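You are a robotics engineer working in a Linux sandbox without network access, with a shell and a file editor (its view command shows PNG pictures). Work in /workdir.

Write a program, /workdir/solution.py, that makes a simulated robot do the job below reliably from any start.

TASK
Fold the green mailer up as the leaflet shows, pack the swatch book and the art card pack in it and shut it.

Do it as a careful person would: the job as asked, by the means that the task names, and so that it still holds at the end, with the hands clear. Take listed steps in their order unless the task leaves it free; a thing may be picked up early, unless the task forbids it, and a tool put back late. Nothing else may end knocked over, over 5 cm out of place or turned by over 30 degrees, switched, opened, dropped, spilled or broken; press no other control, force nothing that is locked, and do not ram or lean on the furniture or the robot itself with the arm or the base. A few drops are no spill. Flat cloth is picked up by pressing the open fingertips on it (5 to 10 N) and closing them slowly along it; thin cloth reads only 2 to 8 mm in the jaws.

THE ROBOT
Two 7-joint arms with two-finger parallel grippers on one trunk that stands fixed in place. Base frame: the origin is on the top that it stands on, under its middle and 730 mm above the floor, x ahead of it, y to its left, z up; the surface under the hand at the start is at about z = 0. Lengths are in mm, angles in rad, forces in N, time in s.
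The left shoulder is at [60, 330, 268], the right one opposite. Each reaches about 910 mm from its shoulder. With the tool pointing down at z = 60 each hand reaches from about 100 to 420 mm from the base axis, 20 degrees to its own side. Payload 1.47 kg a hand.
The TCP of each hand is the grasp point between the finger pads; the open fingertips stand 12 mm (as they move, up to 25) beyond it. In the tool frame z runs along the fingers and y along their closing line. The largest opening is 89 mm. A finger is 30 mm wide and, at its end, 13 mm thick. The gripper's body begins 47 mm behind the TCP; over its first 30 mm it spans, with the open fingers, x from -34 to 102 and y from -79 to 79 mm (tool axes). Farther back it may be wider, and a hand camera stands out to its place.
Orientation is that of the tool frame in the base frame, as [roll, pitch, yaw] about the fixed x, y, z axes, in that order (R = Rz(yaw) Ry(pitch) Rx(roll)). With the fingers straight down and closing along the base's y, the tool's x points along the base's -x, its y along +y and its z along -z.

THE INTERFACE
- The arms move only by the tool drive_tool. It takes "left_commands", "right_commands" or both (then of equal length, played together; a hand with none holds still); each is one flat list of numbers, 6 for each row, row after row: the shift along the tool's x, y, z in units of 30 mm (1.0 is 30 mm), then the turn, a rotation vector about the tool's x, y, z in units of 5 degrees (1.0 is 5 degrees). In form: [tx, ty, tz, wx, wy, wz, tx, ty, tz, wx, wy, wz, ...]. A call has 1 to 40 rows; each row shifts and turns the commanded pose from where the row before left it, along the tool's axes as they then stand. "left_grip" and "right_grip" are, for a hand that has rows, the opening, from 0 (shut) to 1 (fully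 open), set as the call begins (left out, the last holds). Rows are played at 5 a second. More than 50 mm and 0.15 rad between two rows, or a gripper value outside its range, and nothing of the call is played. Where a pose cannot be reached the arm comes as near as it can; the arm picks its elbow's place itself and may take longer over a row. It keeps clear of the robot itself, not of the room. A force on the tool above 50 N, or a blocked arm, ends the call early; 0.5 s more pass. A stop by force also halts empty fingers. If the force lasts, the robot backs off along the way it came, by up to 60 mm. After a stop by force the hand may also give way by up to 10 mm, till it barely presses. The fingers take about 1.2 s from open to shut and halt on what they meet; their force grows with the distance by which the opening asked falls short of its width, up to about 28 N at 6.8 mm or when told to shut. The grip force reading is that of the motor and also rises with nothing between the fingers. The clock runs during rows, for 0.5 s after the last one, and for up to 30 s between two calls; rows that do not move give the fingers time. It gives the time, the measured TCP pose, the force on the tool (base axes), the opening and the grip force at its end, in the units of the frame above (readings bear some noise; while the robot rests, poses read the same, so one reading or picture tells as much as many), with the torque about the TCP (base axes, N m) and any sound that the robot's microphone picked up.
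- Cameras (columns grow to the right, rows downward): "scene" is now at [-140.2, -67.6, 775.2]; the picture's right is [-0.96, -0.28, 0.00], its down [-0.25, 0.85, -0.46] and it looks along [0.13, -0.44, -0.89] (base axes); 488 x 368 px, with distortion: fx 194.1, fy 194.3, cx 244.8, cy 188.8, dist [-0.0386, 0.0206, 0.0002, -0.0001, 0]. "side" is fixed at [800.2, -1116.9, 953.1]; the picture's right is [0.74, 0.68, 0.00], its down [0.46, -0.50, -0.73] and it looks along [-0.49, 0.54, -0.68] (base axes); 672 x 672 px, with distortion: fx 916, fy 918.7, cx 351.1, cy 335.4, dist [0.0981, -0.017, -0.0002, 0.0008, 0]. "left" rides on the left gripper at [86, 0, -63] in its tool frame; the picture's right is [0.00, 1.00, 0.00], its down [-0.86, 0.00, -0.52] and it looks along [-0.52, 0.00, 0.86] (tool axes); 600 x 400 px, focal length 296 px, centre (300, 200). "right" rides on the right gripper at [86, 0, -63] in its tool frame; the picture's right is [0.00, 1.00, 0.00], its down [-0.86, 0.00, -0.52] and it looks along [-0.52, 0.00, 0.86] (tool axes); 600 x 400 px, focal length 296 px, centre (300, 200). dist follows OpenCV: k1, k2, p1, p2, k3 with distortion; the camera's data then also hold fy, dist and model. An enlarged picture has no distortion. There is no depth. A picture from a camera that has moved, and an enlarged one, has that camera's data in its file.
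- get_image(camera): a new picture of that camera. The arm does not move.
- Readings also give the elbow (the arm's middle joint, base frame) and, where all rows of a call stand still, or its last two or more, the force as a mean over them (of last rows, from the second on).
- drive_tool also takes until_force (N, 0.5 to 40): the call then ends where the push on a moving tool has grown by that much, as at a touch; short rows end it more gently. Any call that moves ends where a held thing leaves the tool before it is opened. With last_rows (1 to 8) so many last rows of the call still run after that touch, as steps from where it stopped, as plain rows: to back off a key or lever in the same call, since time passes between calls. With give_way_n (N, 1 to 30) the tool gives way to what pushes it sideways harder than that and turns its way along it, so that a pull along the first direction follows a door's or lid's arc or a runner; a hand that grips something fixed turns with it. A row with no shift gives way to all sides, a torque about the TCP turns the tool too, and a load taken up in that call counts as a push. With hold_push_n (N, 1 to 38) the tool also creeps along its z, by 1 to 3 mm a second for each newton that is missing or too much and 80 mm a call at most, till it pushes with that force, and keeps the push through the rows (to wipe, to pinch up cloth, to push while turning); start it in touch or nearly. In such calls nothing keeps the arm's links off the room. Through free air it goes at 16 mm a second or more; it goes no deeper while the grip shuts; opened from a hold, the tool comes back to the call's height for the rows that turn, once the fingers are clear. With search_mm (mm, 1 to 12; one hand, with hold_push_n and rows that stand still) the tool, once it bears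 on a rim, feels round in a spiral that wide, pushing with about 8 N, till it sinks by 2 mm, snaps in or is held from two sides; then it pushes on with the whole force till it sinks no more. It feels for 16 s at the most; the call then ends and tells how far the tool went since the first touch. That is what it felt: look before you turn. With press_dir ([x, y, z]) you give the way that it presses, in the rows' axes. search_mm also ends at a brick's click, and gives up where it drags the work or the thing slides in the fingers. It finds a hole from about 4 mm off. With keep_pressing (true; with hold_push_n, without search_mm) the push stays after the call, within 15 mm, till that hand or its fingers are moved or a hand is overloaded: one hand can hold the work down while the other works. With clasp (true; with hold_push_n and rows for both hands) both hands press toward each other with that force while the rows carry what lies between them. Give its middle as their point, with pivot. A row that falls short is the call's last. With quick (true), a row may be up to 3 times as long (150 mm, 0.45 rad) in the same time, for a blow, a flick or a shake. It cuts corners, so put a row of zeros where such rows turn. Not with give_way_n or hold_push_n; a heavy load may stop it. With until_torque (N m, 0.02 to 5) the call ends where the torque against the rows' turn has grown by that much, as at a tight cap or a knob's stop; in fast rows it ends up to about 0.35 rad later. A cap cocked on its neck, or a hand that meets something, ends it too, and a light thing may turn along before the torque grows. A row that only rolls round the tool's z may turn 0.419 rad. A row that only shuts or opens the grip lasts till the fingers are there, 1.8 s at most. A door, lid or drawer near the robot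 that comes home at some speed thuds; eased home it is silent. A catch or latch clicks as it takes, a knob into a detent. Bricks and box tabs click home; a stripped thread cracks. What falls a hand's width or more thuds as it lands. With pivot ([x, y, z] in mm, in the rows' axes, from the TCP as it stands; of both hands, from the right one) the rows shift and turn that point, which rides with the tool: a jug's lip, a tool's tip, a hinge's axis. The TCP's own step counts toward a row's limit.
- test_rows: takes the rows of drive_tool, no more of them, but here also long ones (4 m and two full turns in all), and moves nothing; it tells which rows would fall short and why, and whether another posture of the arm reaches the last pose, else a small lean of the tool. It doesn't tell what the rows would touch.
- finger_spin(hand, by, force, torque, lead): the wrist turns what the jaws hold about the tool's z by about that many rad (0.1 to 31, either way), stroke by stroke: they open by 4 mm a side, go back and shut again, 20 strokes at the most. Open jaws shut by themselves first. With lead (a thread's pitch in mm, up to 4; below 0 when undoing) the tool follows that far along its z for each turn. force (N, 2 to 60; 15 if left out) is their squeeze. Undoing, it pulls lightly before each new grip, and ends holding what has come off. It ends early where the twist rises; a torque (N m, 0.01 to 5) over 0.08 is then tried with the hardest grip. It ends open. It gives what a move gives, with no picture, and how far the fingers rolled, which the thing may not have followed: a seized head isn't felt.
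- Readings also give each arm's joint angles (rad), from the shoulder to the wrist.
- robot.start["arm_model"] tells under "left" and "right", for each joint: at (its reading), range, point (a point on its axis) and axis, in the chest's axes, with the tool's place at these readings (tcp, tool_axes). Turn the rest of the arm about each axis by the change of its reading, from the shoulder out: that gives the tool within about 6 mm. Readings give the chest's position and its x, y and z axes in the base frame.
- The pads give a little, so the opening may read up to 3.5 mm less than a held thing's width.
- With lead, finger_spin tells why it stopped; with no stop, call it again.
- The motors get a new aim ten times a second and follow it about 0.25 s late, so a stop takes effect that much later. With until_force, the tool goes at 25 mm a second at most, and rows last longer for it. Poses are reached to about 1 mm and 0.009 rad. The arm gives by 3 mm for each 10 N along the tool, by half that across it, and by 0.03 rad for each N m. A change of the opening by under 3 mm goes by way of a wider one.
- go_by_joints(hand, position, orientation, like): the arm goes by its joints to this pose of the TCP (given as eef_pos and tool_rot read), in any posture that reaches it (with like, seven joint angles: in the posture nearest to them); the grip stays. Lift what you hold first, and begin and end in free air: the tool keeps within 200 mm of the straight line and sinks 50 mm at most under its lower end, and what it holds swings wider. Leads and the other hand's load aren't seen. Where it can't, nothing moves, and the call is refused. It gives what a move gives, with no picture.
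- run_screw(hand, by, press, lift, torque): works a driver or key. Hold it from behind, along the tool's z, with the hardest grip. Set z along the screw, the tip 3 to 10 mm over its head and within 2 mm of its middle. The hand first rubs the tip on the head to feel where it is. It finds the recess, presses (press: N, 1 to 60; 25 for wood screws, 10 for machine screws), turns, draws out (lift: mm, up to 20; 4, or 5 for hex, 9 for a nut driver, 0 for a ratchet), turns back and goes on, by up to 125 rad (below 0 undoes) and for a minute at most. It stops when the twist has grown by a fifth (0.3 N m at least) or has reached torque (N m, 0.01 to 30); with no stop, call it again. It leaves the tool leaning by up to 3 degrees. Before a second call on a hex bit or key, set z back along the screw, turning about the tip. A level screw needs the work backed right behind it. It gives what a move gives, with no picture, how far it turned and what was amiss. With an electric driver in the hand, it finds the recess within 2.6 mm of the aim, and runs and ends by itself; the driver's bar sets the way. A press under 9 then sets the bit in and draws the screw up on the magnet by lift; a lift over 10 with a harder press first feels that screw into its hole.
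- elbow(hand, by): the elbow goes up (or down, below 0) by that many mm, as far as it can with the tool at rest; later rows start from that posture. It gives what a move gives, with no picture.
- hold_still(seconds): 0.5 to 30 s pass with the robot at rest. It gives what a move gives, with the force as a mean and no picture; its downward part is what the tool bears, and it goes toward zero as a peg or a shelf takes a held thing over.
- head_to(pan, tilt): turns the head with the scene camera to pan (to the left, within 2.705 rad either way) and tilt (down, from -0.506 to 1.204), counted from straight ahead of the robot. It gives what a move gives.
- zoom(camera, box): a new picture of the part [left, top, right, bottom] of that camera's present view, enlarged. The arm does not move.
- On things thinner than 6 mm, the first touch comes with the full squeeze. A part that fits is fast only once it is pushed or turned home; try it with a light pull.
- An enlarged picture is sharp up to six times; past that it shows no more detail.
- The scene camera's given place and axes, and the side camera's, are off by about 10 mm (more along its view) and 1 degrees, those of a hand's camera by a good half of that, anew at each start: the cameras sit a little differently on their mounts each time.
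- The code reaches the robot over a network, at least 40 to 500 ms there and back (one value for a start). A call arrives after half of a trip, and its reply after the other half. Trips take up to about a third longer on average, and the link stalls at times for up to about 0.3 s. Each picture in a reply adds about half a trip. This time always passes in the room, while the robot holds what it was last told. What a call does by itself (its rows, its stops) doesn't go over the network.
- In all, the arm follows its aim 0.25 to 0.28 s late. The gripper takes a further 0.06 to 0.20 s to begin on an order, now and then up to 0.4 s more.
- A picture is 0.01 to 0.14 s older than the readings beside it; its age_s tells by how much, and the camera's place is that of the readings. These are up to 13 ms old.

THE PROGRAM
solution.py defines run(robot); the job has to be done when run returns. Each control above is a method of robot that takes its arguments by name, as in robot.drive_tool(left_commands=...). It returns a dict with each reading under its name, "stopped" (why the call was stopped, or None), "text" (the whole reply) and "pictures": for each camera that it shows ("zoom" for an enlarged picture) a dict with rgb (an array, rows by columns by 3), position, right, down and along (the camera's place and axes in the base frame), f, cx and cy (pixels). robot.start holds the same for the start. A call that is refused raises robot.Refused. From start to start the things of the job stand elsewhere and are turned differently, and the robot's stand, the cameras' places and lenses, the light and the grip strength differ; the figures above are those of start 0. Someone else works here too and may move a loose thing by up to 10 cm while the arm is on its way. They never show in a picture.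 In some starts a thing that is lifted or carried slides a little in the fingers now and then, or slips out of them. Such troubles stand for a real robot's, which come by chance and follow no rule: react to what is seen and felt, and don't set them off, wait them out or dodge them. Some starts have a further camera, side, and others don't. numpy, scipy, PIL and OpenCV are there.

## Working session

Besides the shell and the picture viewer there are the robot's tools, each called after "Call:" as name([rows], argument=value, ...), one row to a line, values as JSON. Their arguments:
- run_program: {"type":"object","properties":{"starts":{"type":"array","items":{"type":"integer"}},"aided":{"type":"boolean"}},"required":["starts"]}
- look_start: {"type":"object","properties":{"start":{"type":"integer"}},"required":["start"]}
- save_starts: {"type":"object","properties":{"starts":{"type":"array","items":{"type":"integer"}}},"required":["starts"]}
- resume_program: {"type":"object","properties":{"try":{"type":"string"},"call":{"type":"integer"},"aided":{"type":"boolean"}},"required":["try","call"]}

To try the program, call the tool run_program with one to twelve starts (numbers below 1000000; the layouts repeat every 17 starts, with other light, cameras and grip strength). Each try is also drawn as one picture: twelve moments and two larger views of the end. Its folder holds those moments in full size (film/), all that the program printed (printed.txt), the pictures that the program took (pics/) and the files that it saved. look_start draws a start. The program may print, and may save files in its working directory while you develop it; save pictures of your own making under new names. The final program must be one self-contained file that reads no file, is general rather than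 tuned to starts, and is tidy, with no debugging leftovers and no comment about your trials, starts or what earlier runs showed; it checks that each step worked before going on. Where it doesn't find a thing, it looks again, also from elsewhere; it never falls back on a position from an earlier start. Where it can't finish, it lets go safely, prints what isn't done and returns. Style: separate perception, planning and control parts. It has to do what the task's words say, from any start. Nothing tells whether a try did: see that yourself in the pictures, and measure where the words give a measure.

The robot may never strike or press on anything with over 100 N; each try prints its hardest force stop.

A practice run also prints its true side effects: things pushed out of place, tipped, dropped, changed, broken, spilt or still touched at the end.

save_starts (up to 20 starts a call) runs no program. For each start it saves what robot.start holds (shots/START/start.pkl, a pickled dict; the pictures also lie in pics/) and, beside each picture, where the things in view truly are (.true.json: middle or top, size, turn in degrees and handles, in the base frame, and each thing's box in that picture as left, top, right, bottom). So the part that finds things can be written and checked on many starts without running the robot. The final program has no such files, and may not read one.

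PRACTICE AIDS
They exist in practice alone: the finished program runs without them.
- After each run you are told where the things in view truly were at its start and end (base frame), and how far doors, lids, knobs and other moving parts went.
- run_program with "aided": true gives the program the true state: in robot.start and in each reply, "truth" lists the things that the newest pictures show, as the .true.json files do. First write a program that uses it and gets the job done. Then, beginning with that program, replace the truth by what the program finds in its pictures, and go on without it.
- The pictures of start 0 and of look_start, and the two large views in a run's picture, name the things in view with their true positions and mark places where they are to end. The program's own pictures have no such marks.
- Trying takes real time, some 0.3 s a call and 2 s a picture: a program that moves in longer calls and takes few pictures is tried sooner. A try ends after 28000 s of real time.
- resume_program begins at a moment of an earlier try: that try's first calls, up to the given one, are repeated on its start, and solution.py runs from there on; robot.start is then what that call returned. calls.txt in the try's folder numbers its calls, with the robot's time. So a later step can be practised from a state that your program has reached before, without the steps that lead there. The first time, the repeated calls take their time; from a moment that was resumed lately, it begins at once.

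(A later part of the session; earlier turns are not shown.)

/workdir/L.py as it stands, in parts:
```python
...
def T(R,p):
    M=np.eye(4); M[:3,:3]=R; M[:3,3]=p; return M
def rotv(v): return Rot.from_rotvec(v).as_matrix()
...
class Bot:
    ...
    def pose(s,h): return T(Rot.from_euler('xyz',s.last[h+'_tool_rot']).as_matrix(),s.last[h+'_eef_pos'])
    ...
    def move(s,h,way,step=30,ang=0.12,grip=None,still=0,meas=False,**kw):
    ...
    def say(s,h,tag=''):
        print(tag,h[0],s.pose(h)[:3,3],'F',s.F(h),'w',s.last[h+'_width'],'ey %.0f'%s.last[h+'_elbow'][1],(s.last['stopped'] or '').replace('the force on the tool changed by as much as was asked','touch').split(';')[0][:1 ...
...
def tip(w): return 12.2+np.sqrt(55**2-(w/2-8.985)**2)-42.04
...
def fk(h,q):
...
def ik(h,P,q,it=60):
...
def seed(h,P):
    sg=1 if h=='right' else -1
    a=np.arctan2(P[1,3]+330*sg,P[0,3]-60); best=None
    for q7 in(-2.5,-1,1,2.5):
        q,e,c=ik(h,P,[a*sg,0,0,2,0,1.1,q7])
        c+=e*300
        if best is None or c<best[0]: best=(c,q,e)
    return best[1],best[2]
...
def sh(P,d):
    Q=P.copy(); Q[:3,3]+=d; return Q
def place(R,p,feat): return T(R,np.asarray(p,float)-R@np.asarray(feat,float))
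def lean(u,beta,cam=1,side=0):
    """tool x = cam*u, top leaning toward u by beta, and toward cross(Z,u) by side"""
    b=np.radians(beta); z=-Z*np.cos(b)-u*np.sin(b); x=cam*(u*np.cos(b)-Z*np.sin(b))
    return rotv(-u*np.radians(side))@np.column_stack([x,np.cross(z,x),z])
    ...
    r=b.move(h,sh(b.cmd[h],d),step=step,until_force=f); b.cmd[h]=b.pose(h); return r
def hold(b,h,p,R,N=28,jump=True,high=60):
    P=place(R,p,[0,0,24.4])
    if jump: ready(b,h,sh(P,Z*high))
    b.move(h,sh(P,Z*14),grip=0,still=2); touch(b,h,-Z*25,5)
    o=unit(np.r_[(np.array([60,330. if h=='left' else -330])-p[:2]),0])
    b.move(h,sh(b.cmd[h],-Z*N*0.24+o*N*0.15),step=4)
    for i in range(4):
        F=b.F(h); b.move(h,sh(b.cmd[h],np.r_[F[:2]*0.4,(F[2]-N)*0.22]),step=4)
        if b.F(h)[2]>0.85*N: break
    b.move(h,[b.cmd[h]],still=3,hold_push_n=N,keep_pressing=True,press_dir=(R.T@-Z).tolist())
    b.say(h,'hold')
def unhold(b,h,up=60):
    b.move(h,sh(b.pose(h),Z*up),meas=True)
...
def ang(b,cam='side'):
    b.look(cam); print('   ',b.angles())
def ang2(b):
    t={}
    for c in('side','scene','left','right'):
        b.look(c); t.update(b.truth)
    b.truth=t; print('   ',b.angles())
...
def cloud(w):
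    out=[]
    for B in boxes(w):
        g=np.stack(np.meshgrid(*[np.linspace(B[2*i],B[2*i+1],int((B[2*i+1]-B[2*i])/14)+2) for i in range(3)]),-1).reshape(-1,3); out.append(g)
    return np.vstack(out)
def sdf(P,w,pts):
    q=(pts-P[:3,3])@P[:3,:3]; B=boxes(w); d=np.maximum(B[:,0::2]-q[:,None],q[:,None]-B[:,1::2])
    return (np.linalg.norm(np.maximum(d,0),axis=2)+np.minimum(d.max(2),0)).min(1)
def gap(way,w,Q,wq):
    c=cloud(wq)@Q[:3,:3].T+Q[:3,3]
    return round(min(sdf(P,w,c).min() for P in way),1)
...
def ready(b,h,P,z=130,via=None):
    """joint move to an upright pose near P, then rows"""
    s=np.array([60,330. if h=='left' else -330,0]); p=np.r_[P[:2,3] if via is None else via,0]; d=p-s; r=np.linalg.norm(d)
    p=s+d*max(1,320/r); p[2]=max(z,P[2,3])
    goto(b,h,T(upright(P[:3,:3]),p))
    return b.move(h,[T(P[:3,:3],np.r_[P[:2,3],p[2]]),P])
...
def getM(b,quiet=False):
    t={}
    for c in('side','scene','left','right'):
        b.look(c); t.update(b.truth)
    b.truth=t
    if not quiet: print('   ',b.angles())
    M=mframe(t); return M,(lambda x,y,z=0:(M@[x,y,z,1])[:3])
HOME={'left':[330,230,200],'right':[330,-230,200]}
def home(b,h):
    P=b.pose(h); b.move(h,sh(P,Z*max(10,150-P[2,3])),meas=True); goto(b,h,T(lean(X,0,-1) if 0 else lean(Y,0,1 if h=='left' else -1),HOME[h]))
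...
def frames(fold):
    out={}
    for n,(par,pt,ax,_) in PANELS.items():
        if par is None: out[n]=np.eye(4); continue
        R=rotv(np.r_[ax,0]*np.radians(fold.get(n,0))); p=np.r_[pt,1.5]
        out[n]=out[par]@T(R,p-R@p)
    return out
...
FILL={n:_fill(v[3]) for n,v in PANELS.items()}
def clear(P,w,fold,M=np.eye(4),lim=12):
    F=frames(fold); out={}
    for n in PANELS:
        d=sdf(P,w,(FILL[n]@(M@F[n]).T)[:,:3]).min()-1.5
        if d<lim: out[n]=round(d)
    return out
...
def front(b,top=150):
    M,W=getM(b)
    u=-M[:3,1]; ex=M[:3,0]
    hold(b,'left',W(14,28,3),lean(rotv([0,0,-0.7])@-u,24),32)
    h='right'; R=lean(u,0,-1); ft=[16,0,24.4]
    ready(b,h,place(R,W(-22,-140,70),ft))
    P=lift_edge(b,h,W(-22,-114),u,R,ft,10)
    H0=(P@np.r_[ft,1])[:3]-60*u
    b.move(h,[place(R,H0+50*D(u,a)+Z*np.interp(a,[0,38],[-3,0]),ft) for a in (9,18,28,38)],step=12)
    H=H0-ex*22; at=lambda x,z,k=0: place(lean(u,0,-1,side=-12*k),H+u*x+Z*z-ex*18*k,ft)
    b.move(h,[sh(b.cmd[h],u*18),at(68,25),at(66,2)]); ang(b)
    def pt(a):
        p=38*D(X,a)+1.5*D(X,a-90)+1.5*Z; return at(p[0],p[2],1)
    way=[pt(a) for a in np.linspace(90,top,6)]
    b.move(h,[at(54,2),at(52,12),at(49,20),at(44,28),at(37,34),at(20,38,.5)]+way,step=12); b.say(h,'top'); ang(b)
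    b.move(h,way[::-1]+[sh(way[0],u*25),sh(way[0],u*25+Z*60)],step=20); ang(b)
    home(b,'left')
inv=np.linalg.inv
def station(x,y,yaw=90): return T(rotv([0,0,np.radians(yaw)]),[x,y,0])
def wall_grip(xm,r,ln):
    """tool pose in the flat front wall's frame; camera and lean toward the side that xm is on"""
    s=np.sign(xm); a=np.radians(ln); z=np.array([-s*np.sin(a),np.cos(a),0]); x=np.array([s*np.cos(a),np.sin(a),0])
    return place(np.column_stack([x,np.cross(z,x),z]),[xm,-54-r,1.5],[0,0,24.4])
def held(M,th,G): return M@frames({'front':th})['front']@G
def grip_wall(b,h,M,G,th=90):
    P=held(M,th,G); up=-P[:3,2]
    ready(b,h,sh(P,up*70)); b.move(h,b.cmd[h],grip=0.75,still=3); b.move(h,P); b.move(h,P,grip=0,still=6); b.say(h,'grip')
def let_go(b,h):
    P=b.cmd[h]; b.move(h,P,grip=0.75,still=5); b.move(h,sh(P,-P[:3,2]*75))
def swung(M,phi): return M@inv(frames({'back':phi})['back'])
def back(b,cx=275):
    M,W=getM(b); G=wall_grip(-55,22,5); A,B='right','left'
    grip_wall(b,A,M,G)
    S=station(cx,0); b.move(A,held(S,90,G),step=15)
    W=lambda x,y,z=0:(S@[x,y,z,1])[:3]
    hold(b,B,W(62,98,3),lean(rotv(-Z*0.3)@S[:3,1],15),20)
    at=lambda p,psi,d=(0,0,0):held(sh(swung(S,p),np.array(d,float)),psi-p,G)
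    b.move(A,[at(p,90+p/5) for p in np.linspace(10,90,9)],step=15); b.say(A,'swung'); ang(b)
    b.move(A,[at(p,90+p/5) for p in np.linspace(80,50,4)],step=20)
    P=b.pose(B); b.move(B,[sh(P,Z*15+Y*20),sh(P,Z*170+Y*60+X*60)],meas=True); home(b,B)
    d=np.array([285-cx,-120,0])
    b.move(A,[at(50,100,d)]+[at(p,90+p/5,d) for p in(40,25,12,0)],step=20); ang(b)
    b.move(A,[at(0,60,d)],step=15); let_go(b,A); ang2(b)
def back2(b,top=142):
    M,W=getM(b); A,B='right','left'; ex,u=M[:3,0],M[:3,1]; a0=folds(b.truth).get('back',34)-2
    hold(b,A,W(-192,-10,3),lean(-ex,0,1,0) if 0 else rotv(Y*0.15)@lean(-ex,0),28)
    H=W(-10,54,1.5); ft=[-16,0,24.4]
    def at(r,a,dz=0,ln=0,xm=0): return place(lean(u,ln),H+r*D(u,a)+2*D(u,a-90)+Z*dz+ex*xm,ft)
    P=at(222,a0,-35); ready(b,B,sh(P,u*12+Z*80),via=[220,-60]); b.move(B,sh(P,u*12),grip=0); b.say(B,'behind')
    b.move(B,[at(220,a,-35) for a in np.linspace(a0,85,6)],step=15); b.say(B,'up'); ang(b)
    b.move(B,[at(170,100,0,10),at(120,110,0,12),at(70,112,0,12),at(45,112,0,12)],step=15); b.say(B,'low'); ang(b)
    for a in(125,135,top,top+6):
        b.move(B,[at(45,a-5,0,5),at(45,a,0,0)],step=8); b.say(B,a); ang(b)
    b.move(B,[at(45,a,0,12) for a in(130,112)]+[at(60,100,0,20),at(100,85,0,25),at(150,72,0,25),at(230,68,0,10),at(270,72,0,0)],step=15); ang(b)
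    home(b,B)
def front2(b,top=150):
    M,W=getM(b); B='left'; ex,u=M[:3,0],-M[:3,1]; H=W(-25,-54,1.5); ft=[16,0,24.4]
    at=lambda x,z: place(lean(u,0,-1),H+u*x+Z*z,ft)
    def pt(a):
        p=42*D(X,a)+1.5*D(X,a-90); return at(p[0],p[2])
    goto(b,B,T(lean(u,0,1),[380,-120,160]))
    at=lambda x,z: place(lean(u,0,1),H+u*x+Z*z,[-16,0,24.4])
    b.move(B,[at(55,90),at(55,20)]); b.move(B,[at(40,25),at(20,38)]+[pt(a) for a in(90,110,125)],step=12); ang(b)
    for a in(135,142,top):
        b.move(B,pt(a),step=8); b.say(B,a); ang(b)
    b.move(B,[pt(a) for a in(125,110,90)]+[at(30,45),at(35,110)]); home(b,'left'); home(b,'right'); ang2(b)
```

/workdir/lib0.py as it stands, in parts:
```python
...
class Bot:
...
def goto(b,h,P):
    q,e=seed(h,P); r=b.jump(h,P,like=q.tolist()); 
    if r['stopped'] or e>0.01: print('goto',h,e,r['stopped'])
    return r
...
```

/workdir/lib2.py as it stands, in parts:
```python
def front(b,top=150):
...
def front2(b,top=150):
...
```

Call:
run_program(starts=[6], aided=true)

```text
start 6: the program ran to its end; ended at 175 s after 113 calls; force stops 1, the hardest at 52 N; side effects: none; picture: runs/033_start6/film.png
truly, at the start (base frame, mm): green mailer middle [265.0, -9.0, 2.0], turned 92.0 degrees; swatch book middle [246.0, -392.0, 9.0], turned 88.0 degrees; green mailer inside top [261.0, -9.0, 3.0], turned 92.0 degrees; art card pack middle [262.0, 266.0, 9.0], turned 38.0 degrees; green mailer right front ear middle [344.0, 104.0, 2.0], turned to -0.0 degrees (shut 90.0, open 0.0); green mailer front wall middle [349.0, -5.0, 2.0], turned to -0.0 degrees (shut 90.0, open 0.0); green mailer right outer wall middle [260.0, 110.0, 2.0], turned to -0.0 degrees (shut 90.0, open 0.0); green mailer right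 wall top middle [259.0, 144.0, 2.0], turned to 0.0 degrees (shut 90.0, open 0.0); green mailer right inner wall middle [257.0, 177.0, 2.0], turned to 0.0 degrees (shut 90.0, open 0.0); green mailer left front ear middle [353.0, -114.0, 2.0], turned to -0.0 degrees (shut 90.0, open 0.0); green mailer left inner wall middle [273.0, -195.0, 2.0], turned to 0.0 degrees (shut 90.0, open 0.0); green mailer right back ear middle [178.0, 96.0, 2.0], turned to 0.0 degrees (shut 90.0, open 0.0); green mailer left wall top middle [272.0, -161.0, 2.0], turned to 0.0 degrees (shut 90.0, open 0.0); green mailer back wall middle [181.0, -12.0, 2.0], turned to -0.0 degrees (shut 90.0, open 0.0); green mailer left outer wall middle [271.0, -128.0, 2.0], turned to -0.0 degrees (shut 90.0, open 0.0); green mailer left back ear middle [187.0, -121.0, 2.0], turned to 0.0 degrees (shut 90.0, open 0.0)
truly, at the end (base frame, mm): green mailer middle [285.0, -118.0, 2.0], turned 90.0 degrees; swatch book middle [246.0, -392.0, 9.0], turned 88.0 degrees; green mailer inside top [281.0, -118.0, 3.0], turned 90.0 degrees; art card pack middle [263.0, 270.0, 9.0], turned 38.0 degrees; green mailer left lid wing middle [234.0, -217.0, 112.0], turned to 0.2 degrees (shut 90.0, open 0.0); green mailer tuck flap middle [259.0, -118.0, 186.0], turned to 1.3 degrees (shut 90.0, open 0.0); green mailer left front ear middle [345.0, -227.0, 30.0], turned to -0.8 degrees (shut 90.0, open 0.0); green mailer lid middle [235.0, -117.0, 111.0], turned to 29.3 degrees (shut 90.0, open 0.0); green mailer left back ear middle [224.0, -226.0, 30.0], turned to -0.9 degrees (shut 90.0, open 0.0); green mailer front wall middle [346.0, -118.0, 31.0], turned to 76.4 degrees (shut 90.0, open 0.0); green mailer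 left outer wall middle [284.0, -237.0, 2.0], turned to 0.0 degrees (shut 90.0, open 0.0); green mailer left wall top middle [284.0, -271.0, 2.0], turned to -0.5 degrees (shut 90.0, open 0.0); green mailer left inner wall middle [283.0, -304.0, 2.0], turned to 0.4 degrees (shut 90.0, open 0.0); green mailer back wall middle [225.0, -117.0, 32.0], turned to 78.5 degrees (shut 90.0, open 0.0); green mailer right lid wing middle [236.0, -18.0, 111.0], turned to 1.4 degrees (shut 90.0, open 0.0); green mailer right inner wall middle [286.0, 68.0, 2.0], turned to 0.0 degrees (shut 90.0, open 0.0)
truly, parts that move: green mailer right front ear turns from 90 (shut) to 0 (open) degrees: -0 at the start, -4 to -0 on the way, -0.8 at the end; green mailer front wall turns from 90 (shut) to 0 (open) degrees: -0 at the start, -0 to 138.7 on the way, 76.4 at the end; green mailer right outer wall turns from 90 (shut) to 0 (open) degrees: -0 at the start, -0 to 0.9 on the way, -0 at the end; green mailer right wall top turns from 90 (shut) to 0 (open) degrees: 0 at the start, 0 to 0 on the way, 0 at the end; green mailer right inner wall turns from 90 (shut) to 0 (open) degrees: 0 at the start, 0 to 0 on the way, 0 at the end; green mailer left front ear turns from 90 (shut) to 0 (open) degrees: -0 at the start, -4 to -0 on the way, -0.8 at the end; green mailer left inner wall turns from 90 (shut) to 0 (open) degrees: 0 at the start, 0 to 0.7 on the way, 0.4 at the end; green mailer right back ear turns from 90 (shut) to 0 (open) degrees: 0 at the start, -5.5 to 0.9 on the way, -1 at the end
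mit at 52 N (the readings are from after the stop); the
swung r [328.1 -56.1  69.2] F [-0.4  0.3 -0.1] w 2.6 ey -297 stopped in row 4 (left hand): the force on the tool passed its limit at 52 N (the readings are from after the stop)
    front=84 back=5 lid=2 ?fear+,inner+,bear-,wing- M=[276.0, 1.0, 11.0] 90.0 tilt 7
ELBOW left 84.1 [-35.6, 508.5, 485.0]
ELBOW left 85.0 [-36.0, 512.1, 485.2]
    front=90 back=25 ?tuck,wing+,top+,inner+ M=[285.0, -119.0, 2.0] 90.0 tilt 0
    front=57 back=25 ?lid,tuck,wing+,wing- M=[284.0, -119.0, 2.0] 90.0 tilt 0
    front=57 back=25 ?lid,tuck,wing+,wing- M=[284.0, -119.0, 2.0] 90.0 tilt 0
hold r [ 296.4 -310.6   26.6] F [-3.9 -0.9 27.7] w 0.0 ey -327 
behind l [  -4.6 -127.3   74.6] F [-0.1 -0.9 -0.2] w 0.1 ey 210 
up l [ 191.6 -128.2  209.9] F [-1.1  0.  -0.7] w 0.1 ey 292 
    front=56 back=77 lid=9 tuck=3 ?fear+,outer+,top+,inner+ M=[284.0, -119.0, 2.0] 90.0 tilt 0
low l [ 222.8 -126.7   62.6] F [-3.2  2.3  3.3] w 0.1 ey 236 
    front=56 back=109 lid=9 ?fear+,outer+,top+,inner+ M=[284.0, -118.0, 2.0] 90.0 tilt 0
125 l [ 237.2 -126.8   61.9] F [-1.8  0.8  1. ] w 0.1 ey 255 
    front=56 back=123 lid=9 ?fear+,outer+,top+,inner+ M=[285.0, -118.0, 2.0] 90.0 tilt 0
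135 l [ 244.4 -127.2   59.7] F [-1.1 -0.1 -0.1] w 0.1 ey 252 
    front=56 back=132 lid=10 ?tuck,fear+,top+,inner+ M=[285.0, -118.0, 2.0] 90.0 tilt 0
142 l [ 246.8 -128.7   56.8] F [-2.3  1.3  4.8] w 0.1 ey 250 
    front=56 back=136 lid=10 bear+=-2 bear-=-2 ?tuck,fear+,top+,inner+ M=[285.0, -118.0, 2.0] 90.0 tilt 0
148 l [ 248.  -129.4   54.7] F [-4.6  2.6  6.9] w 0.1 ey 251 
    front=56 back=139 lid=10 bear+=-6 bear-=-6 ?tuck,fear+,top+,inner+ M=[286.0, -118.0, 2.0] 89.0 tilt 0
    front=56 back=76 lid=9 ?fear+,outer+,top+,inner+ M=[286.0, -118.0, 2.0] 89.0 tilt 0
    front=56 back=79 lid=29 ?bear+,fear+,outer+,top+ M=[286.0, -118.0, 2.0] 89.0 tilt 0
    front=122 back=79 lid=29 ?bear+,top+,inner+ M=[285.0, -118.0, 2.0] 90.0 tilt 0
135 l [ 327.1 -143.5   58.7] F [3.3 0.4 1.7] w 0.1 ey 179 
    front=131 back=79 lid=29 ?bear+,top+,inner+ M=[285.0, -118.0, 2.0] 90.0 tilt 0
142 l [ 324.7 -143.4   56.5] F [3.  0.7 3.5] w 0.1 ey 177 
    front=135 back=79 lid=29 ?bear+,top+,inner+ M=[285.0, -118.0, 2.0] 90.0 tilt 0
150 l [ 323.3 -143.6   54.6] F [4.5 3.3 8. ] w 0.1 ey 174 
    front=139 back=79 lid=29 fear+=-4 fear-=-4 ?bear+,wing+,top+,inner+ M=[285.0, -118.0, 2.0] 90.0 tilt 0
    front=76 back=78 lid=29 ?bear+,fear+,outer+,top+ M=[285.0, -118.0, 2.0] 90.0 tilt 0
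```

```bash
cd /workdir
python3 - <<'E'
s=open('lib1.py').read()
s=s.replace("def hold(b,h,p,R,N=28,jump=True,high=60):","def hold(b,h,p,R,N=28,jump=True,high=60,keep=True):").replace("    b.move(h,[b.cmd[h]],still=3,hold_push_n","    if keep: b.move(h,[b.cmd[h]],still=3,hold_push_n")
s=s.replace("HOME={'left':[330,230,200],'right':[330,-230,200]}","HOME={'left':[350,260,200],'right':[350,-300,200]}")
open('lib1.py','w').write(s)
s=open('lib2.py').read()
i=s.index("def back(");j=s.index("def back2(")
s=s[:i]+'''def back(b):
    M,W=getM(b); G=wall_grip(-55,22,5); A,B='right','left'
    grip_wall(b,A,M,G)
    S=station(285,-120); b.move(A,held(S,90,G),step=15)
    W=lambda x,y,z=0:(S@[x,y,z,1])[:3]
    hold(b,B,W(62,96,3),lean(S[:3,1],12),20,keep=False)
    at=lambda p,psi:held(swung(S,p),psi-p,G)
    b.move(A,[at(p,90-p/8) for p in np.linspace(10,80,8)],step=15); b.say(A,'swung'); ang(b)
    b.move(A,[at(p,90-p/8) for p in np.linspace(70,42,4)],step=20)
    P=b.pose(B); b.move(B,[sh(P,Z*25),sh(P,Z*50+Y*60),sh(P,Z*150+Y*170+X*110)],meas=True)
    b.move(A,[at(p,90) for p in(30,15,0)]+[at(0,60)],step=20); let_go(b,A)
'''+s[j:]
s=s.replace("at(150,72,0,25),at(230,68,0,10),at(270,72,0,0)],step=15); ang(b)\n    home(b,B)","at(120,66,0,30),sh(at(150,66,0,25),ex*120),sh(at(170,80,0,0),ex*250),sh(at(170,120,0,0),ex*290)],step=15); ang(b)")
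s=s.replace("hold(b,A,W(-192,-10,3),lean(-ex,0,1,0) if 0 else rotv(Y*0.15)@lean(-ex,0),28)","hold(b,A,W(-192,-10,3),rotv(Y*0.15)@lean(-ex,0),28,keep=False)")
s=s.replace("""    for a in(125,135,top,top+6):
        b.move(B,[at(45,a-5,0,5),at(45,a,0,0)],step=8); b.say(B,a); ang(b)
""","""    b.move(B,[at(45,125,0,5),at(45,135),at(45,top+8)],step=8); b.say(B,'top'); ang(b)
""").replace("; b.say(B,'up'); ang(b)","").replace("; b.say(B,'low'); ang(b)","")
s=s.replace("""[pt(a) for a in(90,110,125)],step=12); ang(b)
    for a in(135,142,top):
        b.move(B,pt(a),step=8); b.say(B,a); ang(b)
""","""[pt(a) for a in(90,110,125,135,top)],step=10); b.say(B,'top')
""").replace("home(b,'left'); home(b,'right'); ang2(b)","home(b,'left'); unhold(b,'right',100)")
s=s.replace("; b.say(h,'top'); ang(b)\n    b.move(h,way[::-1]+[sh(way[0],u*25),sh(way[0],u*25+Z*60)],step=20); ang(b)","\n    b.move(h,way[::-1]+[sh(way[0],u*25),sh(way[0],u*25+Z*60)],step=20)").replace("at(66,2)]); ang(b)","at(66,2)])")
s+='''
FING=np.array([(x,y*k,24.4-d) for x in(-16,16) for y in(-1,1) for k,d in((6.3,0),(13,8),(13,30))])
def tilt(yaw,toward,by):
    """hand with its camera toward yaw, its top leaning toward a heading (degrees in the box frame)"""
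    d=lambda a:np.array([np.cos(np.radians(a)),np.sin(np.radians(a)),0])
    return rotv(np.cross(Z,d(toward))*np.radians(by))@lean(d(yaw),0)
def mirror(P,s):
    if s>0: return P
    return np.diag([-1,1,1,1])@P@np.diag([1,-1,1,1])
def ear_pose(end,wall,a,R,r=33,hgt=24):
    """shut fingers touching the outer face of the +x ear"""
    n,e=(('front','fear+'),('back','bear+'))[end>0]
    F=frames({n:wall,e:a})[e]; p=(F@[84.8+r,end*(54+hgt),0,1])[:3]; out=-F[:3,2]
    P=place(R,p,[0,0,24.4]); v=FING@R.T+P[:3,3]
    return sh(P,out*-((v-p)@out).min())
def ears(b,s,S,G,back=78):
    B='left' if s>0 else 'right'; w=lambda P:S@mirror(P,s)
    R=tilt(0,-90,8); way=[ear_pose(-1,90,a,R) for a in np.linspace(-20,150,12)]
    ready(b,B,w(sh(way[0],Z*70))); b.move(B,w(way[0]),grip=0); b.move(B,[w(P) for P in way],step=12); b.say(B,'fear'); ang(b)
    b.move(B,[w(P) for P in way[::-1][:5]]+[w(sh(way[7],X*20+Z*70))],step=20); ang(b)
    R=tilt(-75,-60,30); way=[ear_pose(1,back,a,R,36,28) for a in np.linspace(-12,150,12)]
    b.move(B,[w(sh(way[0],X*60+Z*60-Y*60)),w(sh(way[0],X*50)),w(way[0])]); ang(b)
    b.move(B,[w(P) for P in way],step=12); b.say(B,'bear'); ang(b)
    b.move(B,[w(P) for P in way[::-1][:5]]+[w(sh(way[7],X*30+Z*70)),w(T(tilt(-90,0,0),[300,-30,160]))],step=20); ang2(b)
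def roll(b,s,S,G,top=65):
    A='right' if s>0 else 'left'; n='outer'+'-+'[s>0]
    at=lambda a:held(S@inv(frames({n:a})[n]),90,G)
    b.move(A,[at(a) for a in np.linspace(8,top,8)],step=20); b.say(A,'rolled'); ang(b)
    b.move(A,[at(a) for a in np.linspace(top,0,8)],step=20); b.say(A); ang(b)
def side(b,s,S,a0=32):
    B='left' if s>0 else 'right'; R=tilt(-90,0,0)
    def at(x,z,w=60):  # inner pad's lower edge
        return S@mirror(place(R,[x+w/2,-8,z],[0,0,tip(w)]),s)
    arc=[(88.3+129*np.cos(np.radians(a))+14,129*np.sin(np.radians(a))-26) for a in np.linspace(a0,90,6)]
    b.move(B,[at(arc[0][0]+15,110),at(arc[0][0]+15,arc[0][1])],grip=60/89)
    b.move(B,[at(*p) for p in arc],step=12); b.say(B,'up'); ang(b)
    for x,z in((72,104),(53,89),(44,67)):
        b.move(B,at(x,z),step=10); b.say(B,(x,z)); ang(b)
    for x,z,w in((46,44,56),(56,28,42),(68,20,27),(77,17,14),(80,17,0)):
        b.move(B,at(x,z,max(w,10)),grip=w/89,step=6,still=3); b.say(B,(x,z)); ang(b); print([l for l in b.last['text'].split('\\n') if 'sound' in l or 'click' in l])
    b.move(B,at(70,17,30),grip=30/89,still=3); b.move(B,at(70,110,30)); ang2(b)
'''
open('lib2.py','w').write(s)
E
cat > t2.py <<'E'
from L import *
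G=wall_grip(-45,24,25); A=held(np.eye(4),90,G)
f={'front':90,'back':78,'lid':9}
print('holder',clear(A,3,f))
R=tilt(0,-90,8)
for a in np.linspace(-20,150,6):
    P=ear_pose(-1,90,a,R); print(a,P[:3,3],gap([P],0,A,3),clear(P,0,{**f,'fear+':a}))
R=tilt(-75,-60,30)
for a in np.linspace(-12,150,7):
    P=ear_pose(1,78,a,R,36,28); print(a,P[:3,3],gap([P],0,A,3),clear(P,0,{**f,'fear+':80,'bear+':a}))
R=tilt(-90,0,0)
for x,z,w in((72,104,60),(53,89,60),(44,67,60),(46,44,56),(56,28,42),(80,17,10)):
    P=place(R,[x+w/2,-8,z],[0,0,tip(w)]); print(x,z,gap([P],w,A,3),clear(P,w,{**f,'fear+':90,'bear+':90}))
E
sh mk; python3 t2.py
```

```text
holder {'front': -16, 'fear-': 0}
-20.0 [109.6 -85.6  49.7] 84.8 {'fear+': 0}
14.0 [120.9 -65.7  49.7] 95.6 {'fear+': -1}
48.0 [122.7 -47.1  49.7] 97.4 {'fear+': 0}
82.0 [108.2 -27.4  49.7] 82.9 {'front': 9, 'fear+': 0}
116.0 [ 91.3 -17.5  49.7] 66.1 {'front': 7, 'lid': 3, 'fear+': 0, 'wing+': 3}
150.0 [ 68.4 -19.9  49.7] 43.1 {'front': 7, 'lid': 6, 'fear+': 1, 'wing+': 6}
-12.0 [119.   89.4  41.5] 97.8 {'back': 8, 'lid': -5, 'bear+': -6, 'wing+': -22}
15.0 [134.6  72.9  45. ] 108.2 {'lid': 8, 'bear+': -2, 'wing+': -7}
42.0 [136.3  45.9  50.7] 105.4 {'bear+': 4}
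69.0 [118.4  21.9  55.8] 84.0 {'bear+': 0}
96.0 [102.2  12.7  57.8] 66.5 {'bear+': 0, 'fear+': 3}
123.0 [83.4 12.  57.9] 48.2 {'bear+': -2, 'fear+': 6}
150.0 [67.  19.3 56.4] 34.0 {'bear+': 0}
72 104 56.8 {}
53 89 33.9 {}
44 67 22.8 {'fear+': 9}
46 44 22.8 {'bear+': 4, 'fear+': -8}
56 28 25.3 {'bear+': 0, 'fear+': -17}
80 17 33.5 {'bear+': -2, 'fear+': -17}
```

```bash
cd /workdir; python3 - <<'E'
s=open('lib2.py').read()
s=s.replace("""    P=place(R,p,[0,0,24.4]); v=FING@R.T+P[:3,3]
    return sh(P,out*-((v-p)@out).min())""","""    P=place(R,p+out*45,[0,0,24.4]); q=(FILL[e]@F.T)[:,:3]
    for i in range(6): P=sh(P,-out*(sdf(P,0,q).min()-1.5))
    return P""")
open('lib2.py','w').write(s)
E
sh mk; cat > t2.py <<'E'
from L import *
import itertools
G=wall_grip(-45,24,25); A=held(np.eye(4),90,G)
f={'front':90,'back':78,'lid':9,'fear+':80}
res=[]
for yaw,tw,by,r in itertools.product((-90,-60,-30,0),(-90,-60,-30,0),(25,35,45),(30,38)):
    R=tilt(yaw,tw,by); m=[]
    for a in(-12,10,40,90,150):
        P=ear_pose(1,78,a,R,r,26); c=clear(P,0,{**f,'bear+':a},lim=60); c.pop('bear+',0)
        cl=cloud(0)@P[:3,:3].T+P[:3,3]; c['table']=round(cl[:,2].min())
        k=min(c,key=c.get); m.append((c[k],k,a))
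    res.append((min(m),yaw,tw,by,r,gap([P],0,A,3)))
for x in sorted(res,reverse=True)[:14]: print(x)
E
python3 t2.py
```

```text
((-5, 'table', -12), -30, -30, 45, 38, np.float64(94.9))
((-8, 'wing+', -12), -30, -30, 35, 38, np.float64(84.3))
((-10, 'wing+', 150), -30, 0, 45, 30, np.float64(107.6))
((-11, 'wing+', 10), -90, 0, 45, 38, np.float64(96.3))
((-11, 'wing+', -12), -30, -30, 45, 30, np.float64(102.3))
((-13, 'wing+', 150), -60, 0, 45, 38, np.float64(92.5))
((-13, 'wing+', 150), -60, 0, 45, 30, np.float64(100.2))
((-13, 'wing+', 10), -90, 0, 45, 30, np.float64(104.1))
((-13, 'wing+', 10), -90, 0, 35, 30, np.float64(87.5))
((-13, 'wing+', -12), -60, -30, 45, 38, np.float64(70.6))
((-13, 'wing+', -12), -90, -30, 45, 38, np.float64(69.1))
((-14, 'wing+', 150), -30, 0, 45, 38, np.float64(100.1))
((-14, 'wing+', -12), -60, 0, 35, 38, np.float64(74.3))
((-15, 'wing+', 150), 0, -30, 45, 38, np.float64(93.1))
```

```bash
cd /workdir; cat > t2.py <<'E'
from L import *
import itertools
f={'front':90,'back':78,'lid':9,'fear+':80}
for a in(-12,15,45):
  res=[]
  for yaw,tw,by,r,hg in itertools.product((-90,-45,0,180),(-45,-20,0),(30,40,50),(40,48),(22,32)):
    R=tilt(yaw,tw,by)
    P=ear_pose(1,78,a,R,r,hg); c=clear(P,0,{**f,'bear+':a},lim=60); c.pop('bear+',0)
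    cl=cloud(0)@P[:3,:3].T+P[:3,3]; c['table']=round(cl[:,2].min())
    k=min(c,key=c.get); res.append((c[k],k,yaw,tw,by,r,hg))
  print(a,sorted(res,reverse=True)[:9])
E
time python3 t2.py
```

```text
-12 [(16, 'table', 0, 0, 40, 48, 32), (14, 'wing+', 0, -20, 40, 48, 32), (11, 'wing+', 0, 0, 40, 40, 32), (6, 'wing+', 0, -20, 40, 40, 32), (6, 'table', 0, 0, 40, 48, 22), (6, 'table', 0, 0, 40, 40, 22), (5, 'wing+', 180, 0, 50, 48, 32), (5, 'wing+', 0, 0, 30, 48, 32), (5, 'table', -45, 0, 50, 48, 32)]
15 [(18, 'outer+', 0, 0, 40, 48, 32), (18, 'outer+', 0, 0, 40, 40, 32), (18, 'outer+', -45, -20, 40, 48, 32), (18, 'outer+', -45, -45, 40, 48, 32), (17, 'outer+', 180, -45, 40, 48, 32), (16, 'outer+', 0, -20, 40, 48, 32), (16, 'outer+', 0, -20, 40, 40, 32), (16, 'inner+', -45, -45, 40, 40, 32), (15, 'wing+', 0, -45, 40, 48, 32)]
45 [(26, 'outer+', -45, -45, 30, 48, 32), (24, 'outer+', -45, -45, 40, 48, 32), (23, 'wing+', 0, 0, 40, 48, 32), (23, 'outer+', -45, -45, 40, 40, 32), (22, 'wing+', -45, -20, 30, 48, 32), (22, 'wing+', -90, -45, 30, 48, 32), (22, 'outer+', -45, 0, 40, 48, 32), (22, 'outer+', -45, -20, 40, 48, 32), (21, 'wing+', 180, -45, 40, 48, 32)]
real	0m9.292s
user	0m9.367s
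sys	0m0.123s
```

```bash
cd /workdir; cat >> lib2.py <<'E'
def follow(h,way):
    q,e=seed(h,way[0]); out=[]
    for P in way:
        q,e,c=ik(h,P,q,6); q,e,c=ik(h,P,q,6); _,ax,pt=fk(h,q); out.append((q[3],abs(pt[3,1]),pt[3,0],q[5],abs(q[6]),e))
    o=np.array(out); return 'q4 %.2f ey %.0f ex %.0f q6 %.1f..%.1f q7 %.1f e %.3f'%(o[:,0].max(),o[:,1].max(),o[:,2].min(),o[:,3].min(),o[:,3].max(),o[:,4].max(),o[:,5].max())
def leaf(way,w=0):
    c=cloud(w); m=1e9
    for P in way:
        q=c@P[:3,:3].T+P[:3,3]; m=min(m,((393+0.12*q[:,1]+0.73*q[:,2]-q[:,0])*0.8).min())
    return round(m)
def fear_way(): 
    R=tilt(0,-90,8); return [ear_pose(-1,90,a,R) for a in np.linspace(-20,150,12)]
def bear_way(back=78):
    f=lambda a,v:np.interp(a,[0,90],v)
    return [ear_pose(1,back,a,tilt(0,f(a,[-8,-70]),f(a,[38,32])),f(a,[44,34]),f(a,[30,26])) for a in np.linspace(-15,150,12)]
E
sh mk; cat > t2.py <<'E'
from L import *
f={'front':90,'back':78,'lid':9,'fear+':80}
G=wall_grip(-45,24,20); A=held(np.eye(4),90,G)
fw,bw=fear_way(),bear_way()
for a,P in zip(np.linspace(-15,150,12),bw): print(a,clear(P,0,{**f,'bear+':a}),gap([P],0,A,3))
R=tilt(-90,0,0); sw=[place(R,[x+30,-8,z],[0,0,tip(60)]) for x,z in((225,110),(225,42),(170,85),(102,103),(44,67),(56,17))]
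print(gap(sw,60,A,3))
for st in((255,-110,90),(260,-130,82),(275,-100,78),(270,-140,85),(245,-60,90)):
    S=station(*st); print(st)
    print('  hold',follow('right',[S@A]),leaf([S@A]))
    rw=[held(S@inv(frames({'outer+':a})['outer+']),90,G) for a in(0,20,40,65)]
    for n,h,w in(('fear','left',[S@P for P in fw]),('bear','left',[S@P for P in bw]),('roll','right',rw),('side','left',[S@P for P in sw])): print('  ',n,follow(h,w),leaf(w))
E
time python3 t2.py
```

```text
-15.0 {'bear+': 0, 'wing+': 8} 175.8
0.0 {'bear+': 0} 179.4
15.0 {'bear+': 0} 176.3
30.0 {'bear+': 0} 163.4
45.0 {'bear+': 0, 'wing+': 6} 146.7
60.0 {'bear+': 0, 'wing+': 10} 127.9
75.0 {'bear+': 0, 'wing+': -2} 108.0
90.0 {'front': 10, 'bear+': 0, 'fear+': 3, 'wing+': 2} 87.5
105.0 {'front': 11, 'bear+': 0, 'fear+': 3, 'wing+': 5} 78.6
120.0 {'front': 10, 'bear+': 0, 'fear+': 1, 'wing+': 6} 68.9
135.0 {'front': 6, 'lid': 6, 'bear+': 0, 'fear+': -2, 'wing+': 4} 58.5
150.0 {'front': 0, 'lid': -1, 'tuck': 11, 'bear+': 0, 'fear+': 0, 'wing+': -1} 49.0
15.4
(255, -110, 90)
  hold q4 2.92 ey 337 ex 51 q6 0.4..0.4 q7 1.3 e 0.000 29
   fear q4 2.43 ey 258 ex 121 q6 0.7..0.7 q7 2.5 e 0.000 14
   bear q4 2.90 ey 326 ex 67 q6 0.4..1.0 q7 1.9 e 0.000 65
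   roll q4 2.92 ey 337 ex 15 q6 0.4..1.8 q7 3.0 e 0.000 29
   side q4 2.93 ey 391 ex -34 q6 0.5..0.9 q7 1.1 e 0.000 64
(260, -130, 82)
  hold q4 2.99 ey 342 ex 30 q6 0.4..0.4 q7 1.3 e 0.000 32
   fear q4 2.30 ey 238 ex 136 q6 0.7..0.8 q7 2.4 e 0.000 -4
   bear q4 2.83 ey 307 ex 77 q6 0.5..1.0 q7 1.9 e 0.000 47
   roll q4 2.99 ey 342 ex -8 q6 0.4..1.8 q7 3.0 e 0.021 32
   side q4 2.77 ey 366 ex 18 q6 0.5..0.8 q7 1.0 e 0.000 50
(275, -100, 78)
  hold q4 2.93 ey 337 ex 53 q6 0.3..0.3 q7 1.4 e 0.000 28
   fear q4 2.31 ey 245 ex 138 q6 0.7..0.8 q7 2.2 e 0.000 -19
   bear q4 2.86 ey 315 ex 77 q6 0.6..1.1 q7 1.8 e 0.000 32
   roll q4 2.93 ey 337 ex 25 q6 0.3..1.8 q7 3.0 e 0.002 28
   side q4 2.74 ey 354 ex 23 q6 0.5..0.8 q7 0.8 e 0.000 35
(270, -140, 85)
  hold q4 2.94 ey 337 ex 42 q6 0.4..0.4 q7 1.3 e 0.000 20
   fear q4 2.27 ey 235 ex 140 q6 0.7..0.8 q7 2.4 e 0.000 -8
   bear q4 2.79 ey 298 ex 79 q6 0.4..1.0 q7 1.9 e 0.000 43
   roll q4 2.94 ey 337 ex 3 q6 0.4..1.8 q7 3.0 e 0.000 20
   side q4 2.76 ey 365 ex 21 q6 0.5..0.8 q7 1.0 e 0.000 44
(245, -60, 90)
  hold q4 2.87 ey 327 ex 68 q6 0.3..0.3 q7 1.4 e 0.000 42
   fear q4 2.59 ey 286 ex 99 q6 0.6..0.7 q7 2.4 e 0.000 27
   bear q4 3.05 ey 400 ex 77 q6 0.3..1.0 q7 1.8 e 0.000 78
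   roll q4 2.87 ey 327 ex 45 q6 0.3..1.8 q7 2.9 e 0.000 42
   side q4 3.05 ey 391 ex -95 q6 0.5..1.0 q7 1.0 e 0.000 77
real	0m8.110s
user	0m8.144s
sys	0m0.150s
```

```bash
cd /workdir; python3 - <<'E'
s=open('lib2.py').read()
i=s.index("def ears(");j=s.index("def roll(")
s=s[:i]+'''def ears(b,s,S,G,back=78):
    B='left' if s>0 else 'right'; w=lambda P:S@mirror(P,s)
    way=fear_way()
    ready(b,B,w(sh(way[0],Z*70))); b.move(B,w(way[0]),grip=0); b.move(B,[w(P) for P in way],step=12); b.say(B,'fear'); ang(b)
    b.move(B,[w(P) for P in way[::-1][:5]]+[w(sh(way[7],X*20+Z*70))],step=20); ang(b)
    way=bear_way(back)
    b.move(B,[w(sh(way[3],X*45+Z*30)),w(sh(way[0],X*40+Z*5)),w(way[0])]); ang(b)
    b.move(B,[w(P) for P in way],step=12); b.say(B,'bear'); ang(b)
    b.move(B,[w(P) for P in way[::-1][:5]]+[w(sh(way[7],X*40+Z*70)),w(T(tilt(-90,0,0),[340,-100,160]))],step=20); ang2(b)
'''+s[j:]
open('lib2.py','w').write(s)
E
cat > exp.py <<'E'
def run(robot):
    b=Bot(robot)
    goto(b,'right',T(lean(X,0,-1),[400,-250,200]))
    front(b,120)
    back(b)
    back2(b)
    front2(b)
    print('-----')
    M,W=getM(b); G=wall_grip(-55,24,15); S=station(265,-125,88)
    grip_wall(b,'right',M,G); b.move('right',held(S,90,G),step=15)
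    ears(b,1,S,G)
    roll(b,1,S,G)
    side(b,1,S)
E
sh mk; python3 -c "import L"
```

```text
(no output)
```

Call:
run_program(starts=[6], aided=true)

```text
start 6: the program ran to its end; ended at 226 s after 134 calls; force stops 0; side effects: mailer front is still touched; picture: runs/034_start6/film.png
truly, at the start (base frame, mm): green mailer middle [265.0, -9.0, 2.0], turned 92.0 degrees; swatch book middle [246.0, -392.0, 9.0], turned 88.0 degrees; green mailer inside top [261.0, -9.0, 3.0], turned 92.0 degrees; art card pack middle [262.0, 266.0, 9.0], turned 38.0 degrees; green mailer right front ear middle [344.0, 104.0, 2.0], turned to -0.0 degrees (shut 90.0, open 0.0); green mailer front wall middle [349.0, -5.0, 2.0], turned to -0.0 degrees (shut 90.0, open 0.0); green mailer right outer wall middle [260.0, 110.0, 2.0], turned to -0.0 degrees (shut 90.0, open 0.0); green mailer right wall top middle [259.0, 144.0, 2.0], turned to 0.0 degrees (shut 90.0, open 0.0); green mailer right inner wall middle [257.0, 177.0, 2.0], turned to 0.0 degrees (shut 90.0, open 0.0); green mailer left front ear middle [353.0, -114.0, 2.0], turned to -0.0 degrees (shut 90.0, open 0.0); green mailer left inner wall middle [273.0, -195.0, 2.0], turned to 0.0 degrees (shut 90.0, open 0.0); green mailer right back ear middle [178.0, 96.0, 2.0], turned to 0.0 degrees (shut 90.0, open 0.0); green mailer left wall top middle [272.0, -161.0, 2.0], turned to 0.0 degrees (shut 90.0, open 0.0); green mailer back wall middle [181.0, -12.0, 2.0], turned to -0.0 degrees (shut 90.0, open 0.0); green mailer left outer wall middle [271.0, -128.0, 2.0], turned to -0.0 degrees (shut 90.0, open 0.0); green mailer left back ear middle [187.0, -121.0, 2.0], turned to 0.0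 degrees (shut 90.0, open 0.0)
truly, at the end (base frame, mm): green mailer middle [268.0, -127.0, 2.0], turned 88.0 degrees; swatch book middle [245.0, -395.0, 9.0], turned 89.0 degrees; green mailer inside top [264.0, -127.0, 3.0], turned 88.0 degrees; art card pack middle [262.0, 266.0, 9.0], turned 38.0 degrees; green mailer left front ear middle [318.0, -237.0, 31.0], turned to -0.9 degrees (shut 90.0, open 0.0); green mailer front wall middle [322.0, -129.0, 32.0], turned to 90.2 degrees (shut 90.0, open 0.0); green mailer left outer wall middle [264.0, -246.0, 2.0], turned to 0.8 degrees (shut 90.0, open 0.0); green mailer right front ear middle [302.0, -39.0, 31.0], turned to 80.3 degrees (shut 90.0, open 0.0); green mailer right back ear middle [224.0, -33.0, 38.0], turned to 72.1 degrees (shut 90.0, open 0.0); green mailer left wall top middle [263.0, -280.0, 2.0], turned to -0.2 degrees (shut 90.0, open 0.0); green mailer right lid wing middle [164.0, -23.0, 102.0], turned to 0.5 degrees (shut 90.0, open 0.0); green mailer right outer wall middle [273.0, -9.0, 11.0], turned to 17.2 degrees (shut 90.0, open 0.0); green mailer right wall top middle [274.0, 23.0, 21.0], turned to 0.9 degrees (shut 90.0, open 0.0); green mailer left back ear middle [196.0, -233.0, 27.0], turned to -0.8 degrees (shut 90.0, open 0.0); green mailer back wall middle [200.0, -124.0, 29.0], turned to 61.6 degrees (shut 90.0, open 0.0); green mailer right inner wall middle [275.0, 55.0, 31.0], turned to 0.9 degrees (shut 90.0, open 0.0)
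truly, parts that move: green mailer right front ear turns from 90 (shut) to 0 (open) degrees: -0 at the start, -2.4 to 120.5 on the way, 80.3 at the end; green mailer front wall turns from 90 (shut) to 0 (open) degrees: -0 at the start, -0 to 137.9 on the way, 90.2 at the end; green mailer right outer wall turns from 90 (shut) to 0 (open) degrees: -0 at the start, -0 to 56.6 on the way, 17.2 at the end; green mailer right wall top turns from 90 (shut) to 0 (open) degrees: 0 at the start, 0 to 1 on the way, 0.9 at the end; green mailer right inner wall turns from 90 (shut) to 0 (open) degrees: 0 at the start, 0 to 1 on the way, 0.9 at the end; green mailer left front ear turns from 90 (shut) to 0 (open) degrees: -0 at the start, -2.4 to -0 on the way, -0.9 at the end; green mailer left inner wall turns from 90 (shut) to 0 (open) degrees: 0 at the start, 0 to 0.6 on the way, 0.3 at the end; green mailer right back ear turns from 90 (shut) to 0 (open) degrees: 0 at the start, -4.5 to 139 on the way, 72.1 at the end
tilt 0
    front=90 back=62 fear+=64 ?lid,tuck,wing-,inner- M=[266.0, -127.0, 2.0] 88.0 tilt 0
bear l [248.7 -56.5  55.5] F [-0.2  2.1  1. ] w 0.1 ey 221 
    front=90 back=65 bear+=139 fear+=120 ?tuck,bear-,wing-,inner- M=[266.0, -127.0, 2.0] 88.0 tilt 0
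    front=90 back=63 bear+=73 fear+=67 ?tuck,wing+,top+,inner+ M=[266.0, -127.0, 2.0] 88.0 tilt 0
SHORT right hand out of reach, approached as far as the arm can: row 16 (row 16: the arm would meet the other arm; short by 6.0 mm and 0.035 rad)
rolled r [321.2 -64.4 157.3] F [-0.3 -0.2  0.8] w 3.2 ey -217 
    front=88 back=62 bear+=72 fear+=86 outer+=56 ?tuck,wing+,top+,inner+ M=[267.0, -78.0, 82.0] 88.0 tilt 60
 r [ 319.2 -187.    49.4] F [-5.4  6.3 20.2] w 3.2 ey -353 
    front=89 back=62 bear+=72 fear+=70 outer+=10 ?tuck,wing+,top+,inner+ M=[267.0, -125.0, 2.0] 88.0 tilt 0
up l [275.6   7.4 125.1] F [-0.8 -0.2  0.7] w 60.2 ey 315 
    front=90 back=62 bear+=72 fear+=71 outer+=10 ?lid,tuck,wing-,inner- M=[268.0, -126.0, 2.0] 88.0 tilt 0
(72, 104) l [275.9 -24.6 125.1] F [-0.4  0.1  0.2] w 60.2 ey 289 
    front=90 back=62 bear+=72 fear+=71 outer+=9 ?lid,tuck,wing-,inner- M=[268.0, -126.0, 2.0] 88.0 tilt 0
(53, 89) l [275.1 -43.2 110.8] F [-0.5 -0.4  0.7] w 60.2 ey 275 
    front=90 back=62 bear+=72 fear+=71 outer+=9 ?lid,tuck,wing-,inner- M=[268.0, -126.0, 2.0] 88.0 tilt 0
(44, 67) l [274.9 -52.1  88.6] F [-0.7 -0.4 -0.3] w 60.2 ey 253 
    front=90 back=62 bear+=72 fear+=71 outer+=9 ?lid,tuck,wing-,inner- M=[268.0, -126.0, 2.0] 88.0 tilt 0
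(46, 44) l [274.1 -51.5  67.4] F [ 0.9 -0.5 -0.7] w 56.1 ey 244 
    front=90 back=62 bear+=72 fear+=71 outer+=9 ?lid,tuck,wing-,inner- M=[268.0, -127.0, 2.0] 88.0 tilt 0
[]
(56, 28) l [275.6 -48.4  54.1] F [-0.6  0.1 -0.1] w 41.9 ey 238 
    front=90 back=62 bear+=72 fear+=76 outer+=12 ?lid,tuck,wing-,inner- M=[268.0, -127.0, 2.0] 88.0 tilt 0
[]
(68, 20) l [276.2 -43.8  46.7] F [ 0.1 -0.2 -0.3] w 27.2 ey 233 
    front=90 back=62 bear+=72 fear+=79 outer+=16 ?lid,tuck,wing-,inner- M=[268.0, -127.0, 2.0] 88.0 tilt 0
[]
(77, 17) l [275.3 -41.3  43.3] F [-0.9  0.8  0.5] w 14.3 ey 234 
    front=90 back=62 bear+=72 fear+=83 outer+=17 ?lid,tuck,wing-,inner- M=[268.0, -127.0, 2.0] 88.0 tilt 0
[]
(80, 17) l [275.4 -41.2  42.5] F [-0.2 -2.4  1.3] w 3.2 ey 234 
    front=90 back=62 bear+=72 fear+=89 outer+=17 ?lid,tuck,wing-,inner- M=[268.0, -127.0, 2.0] 88.0 tilt 0
[]
    front=90 back=62 bear+=72 fear+=80 outer+=17 ?lid,tuck,wing-,inner- M=[268.0, -127.0, 2.0] 88.0 tilt 0
```

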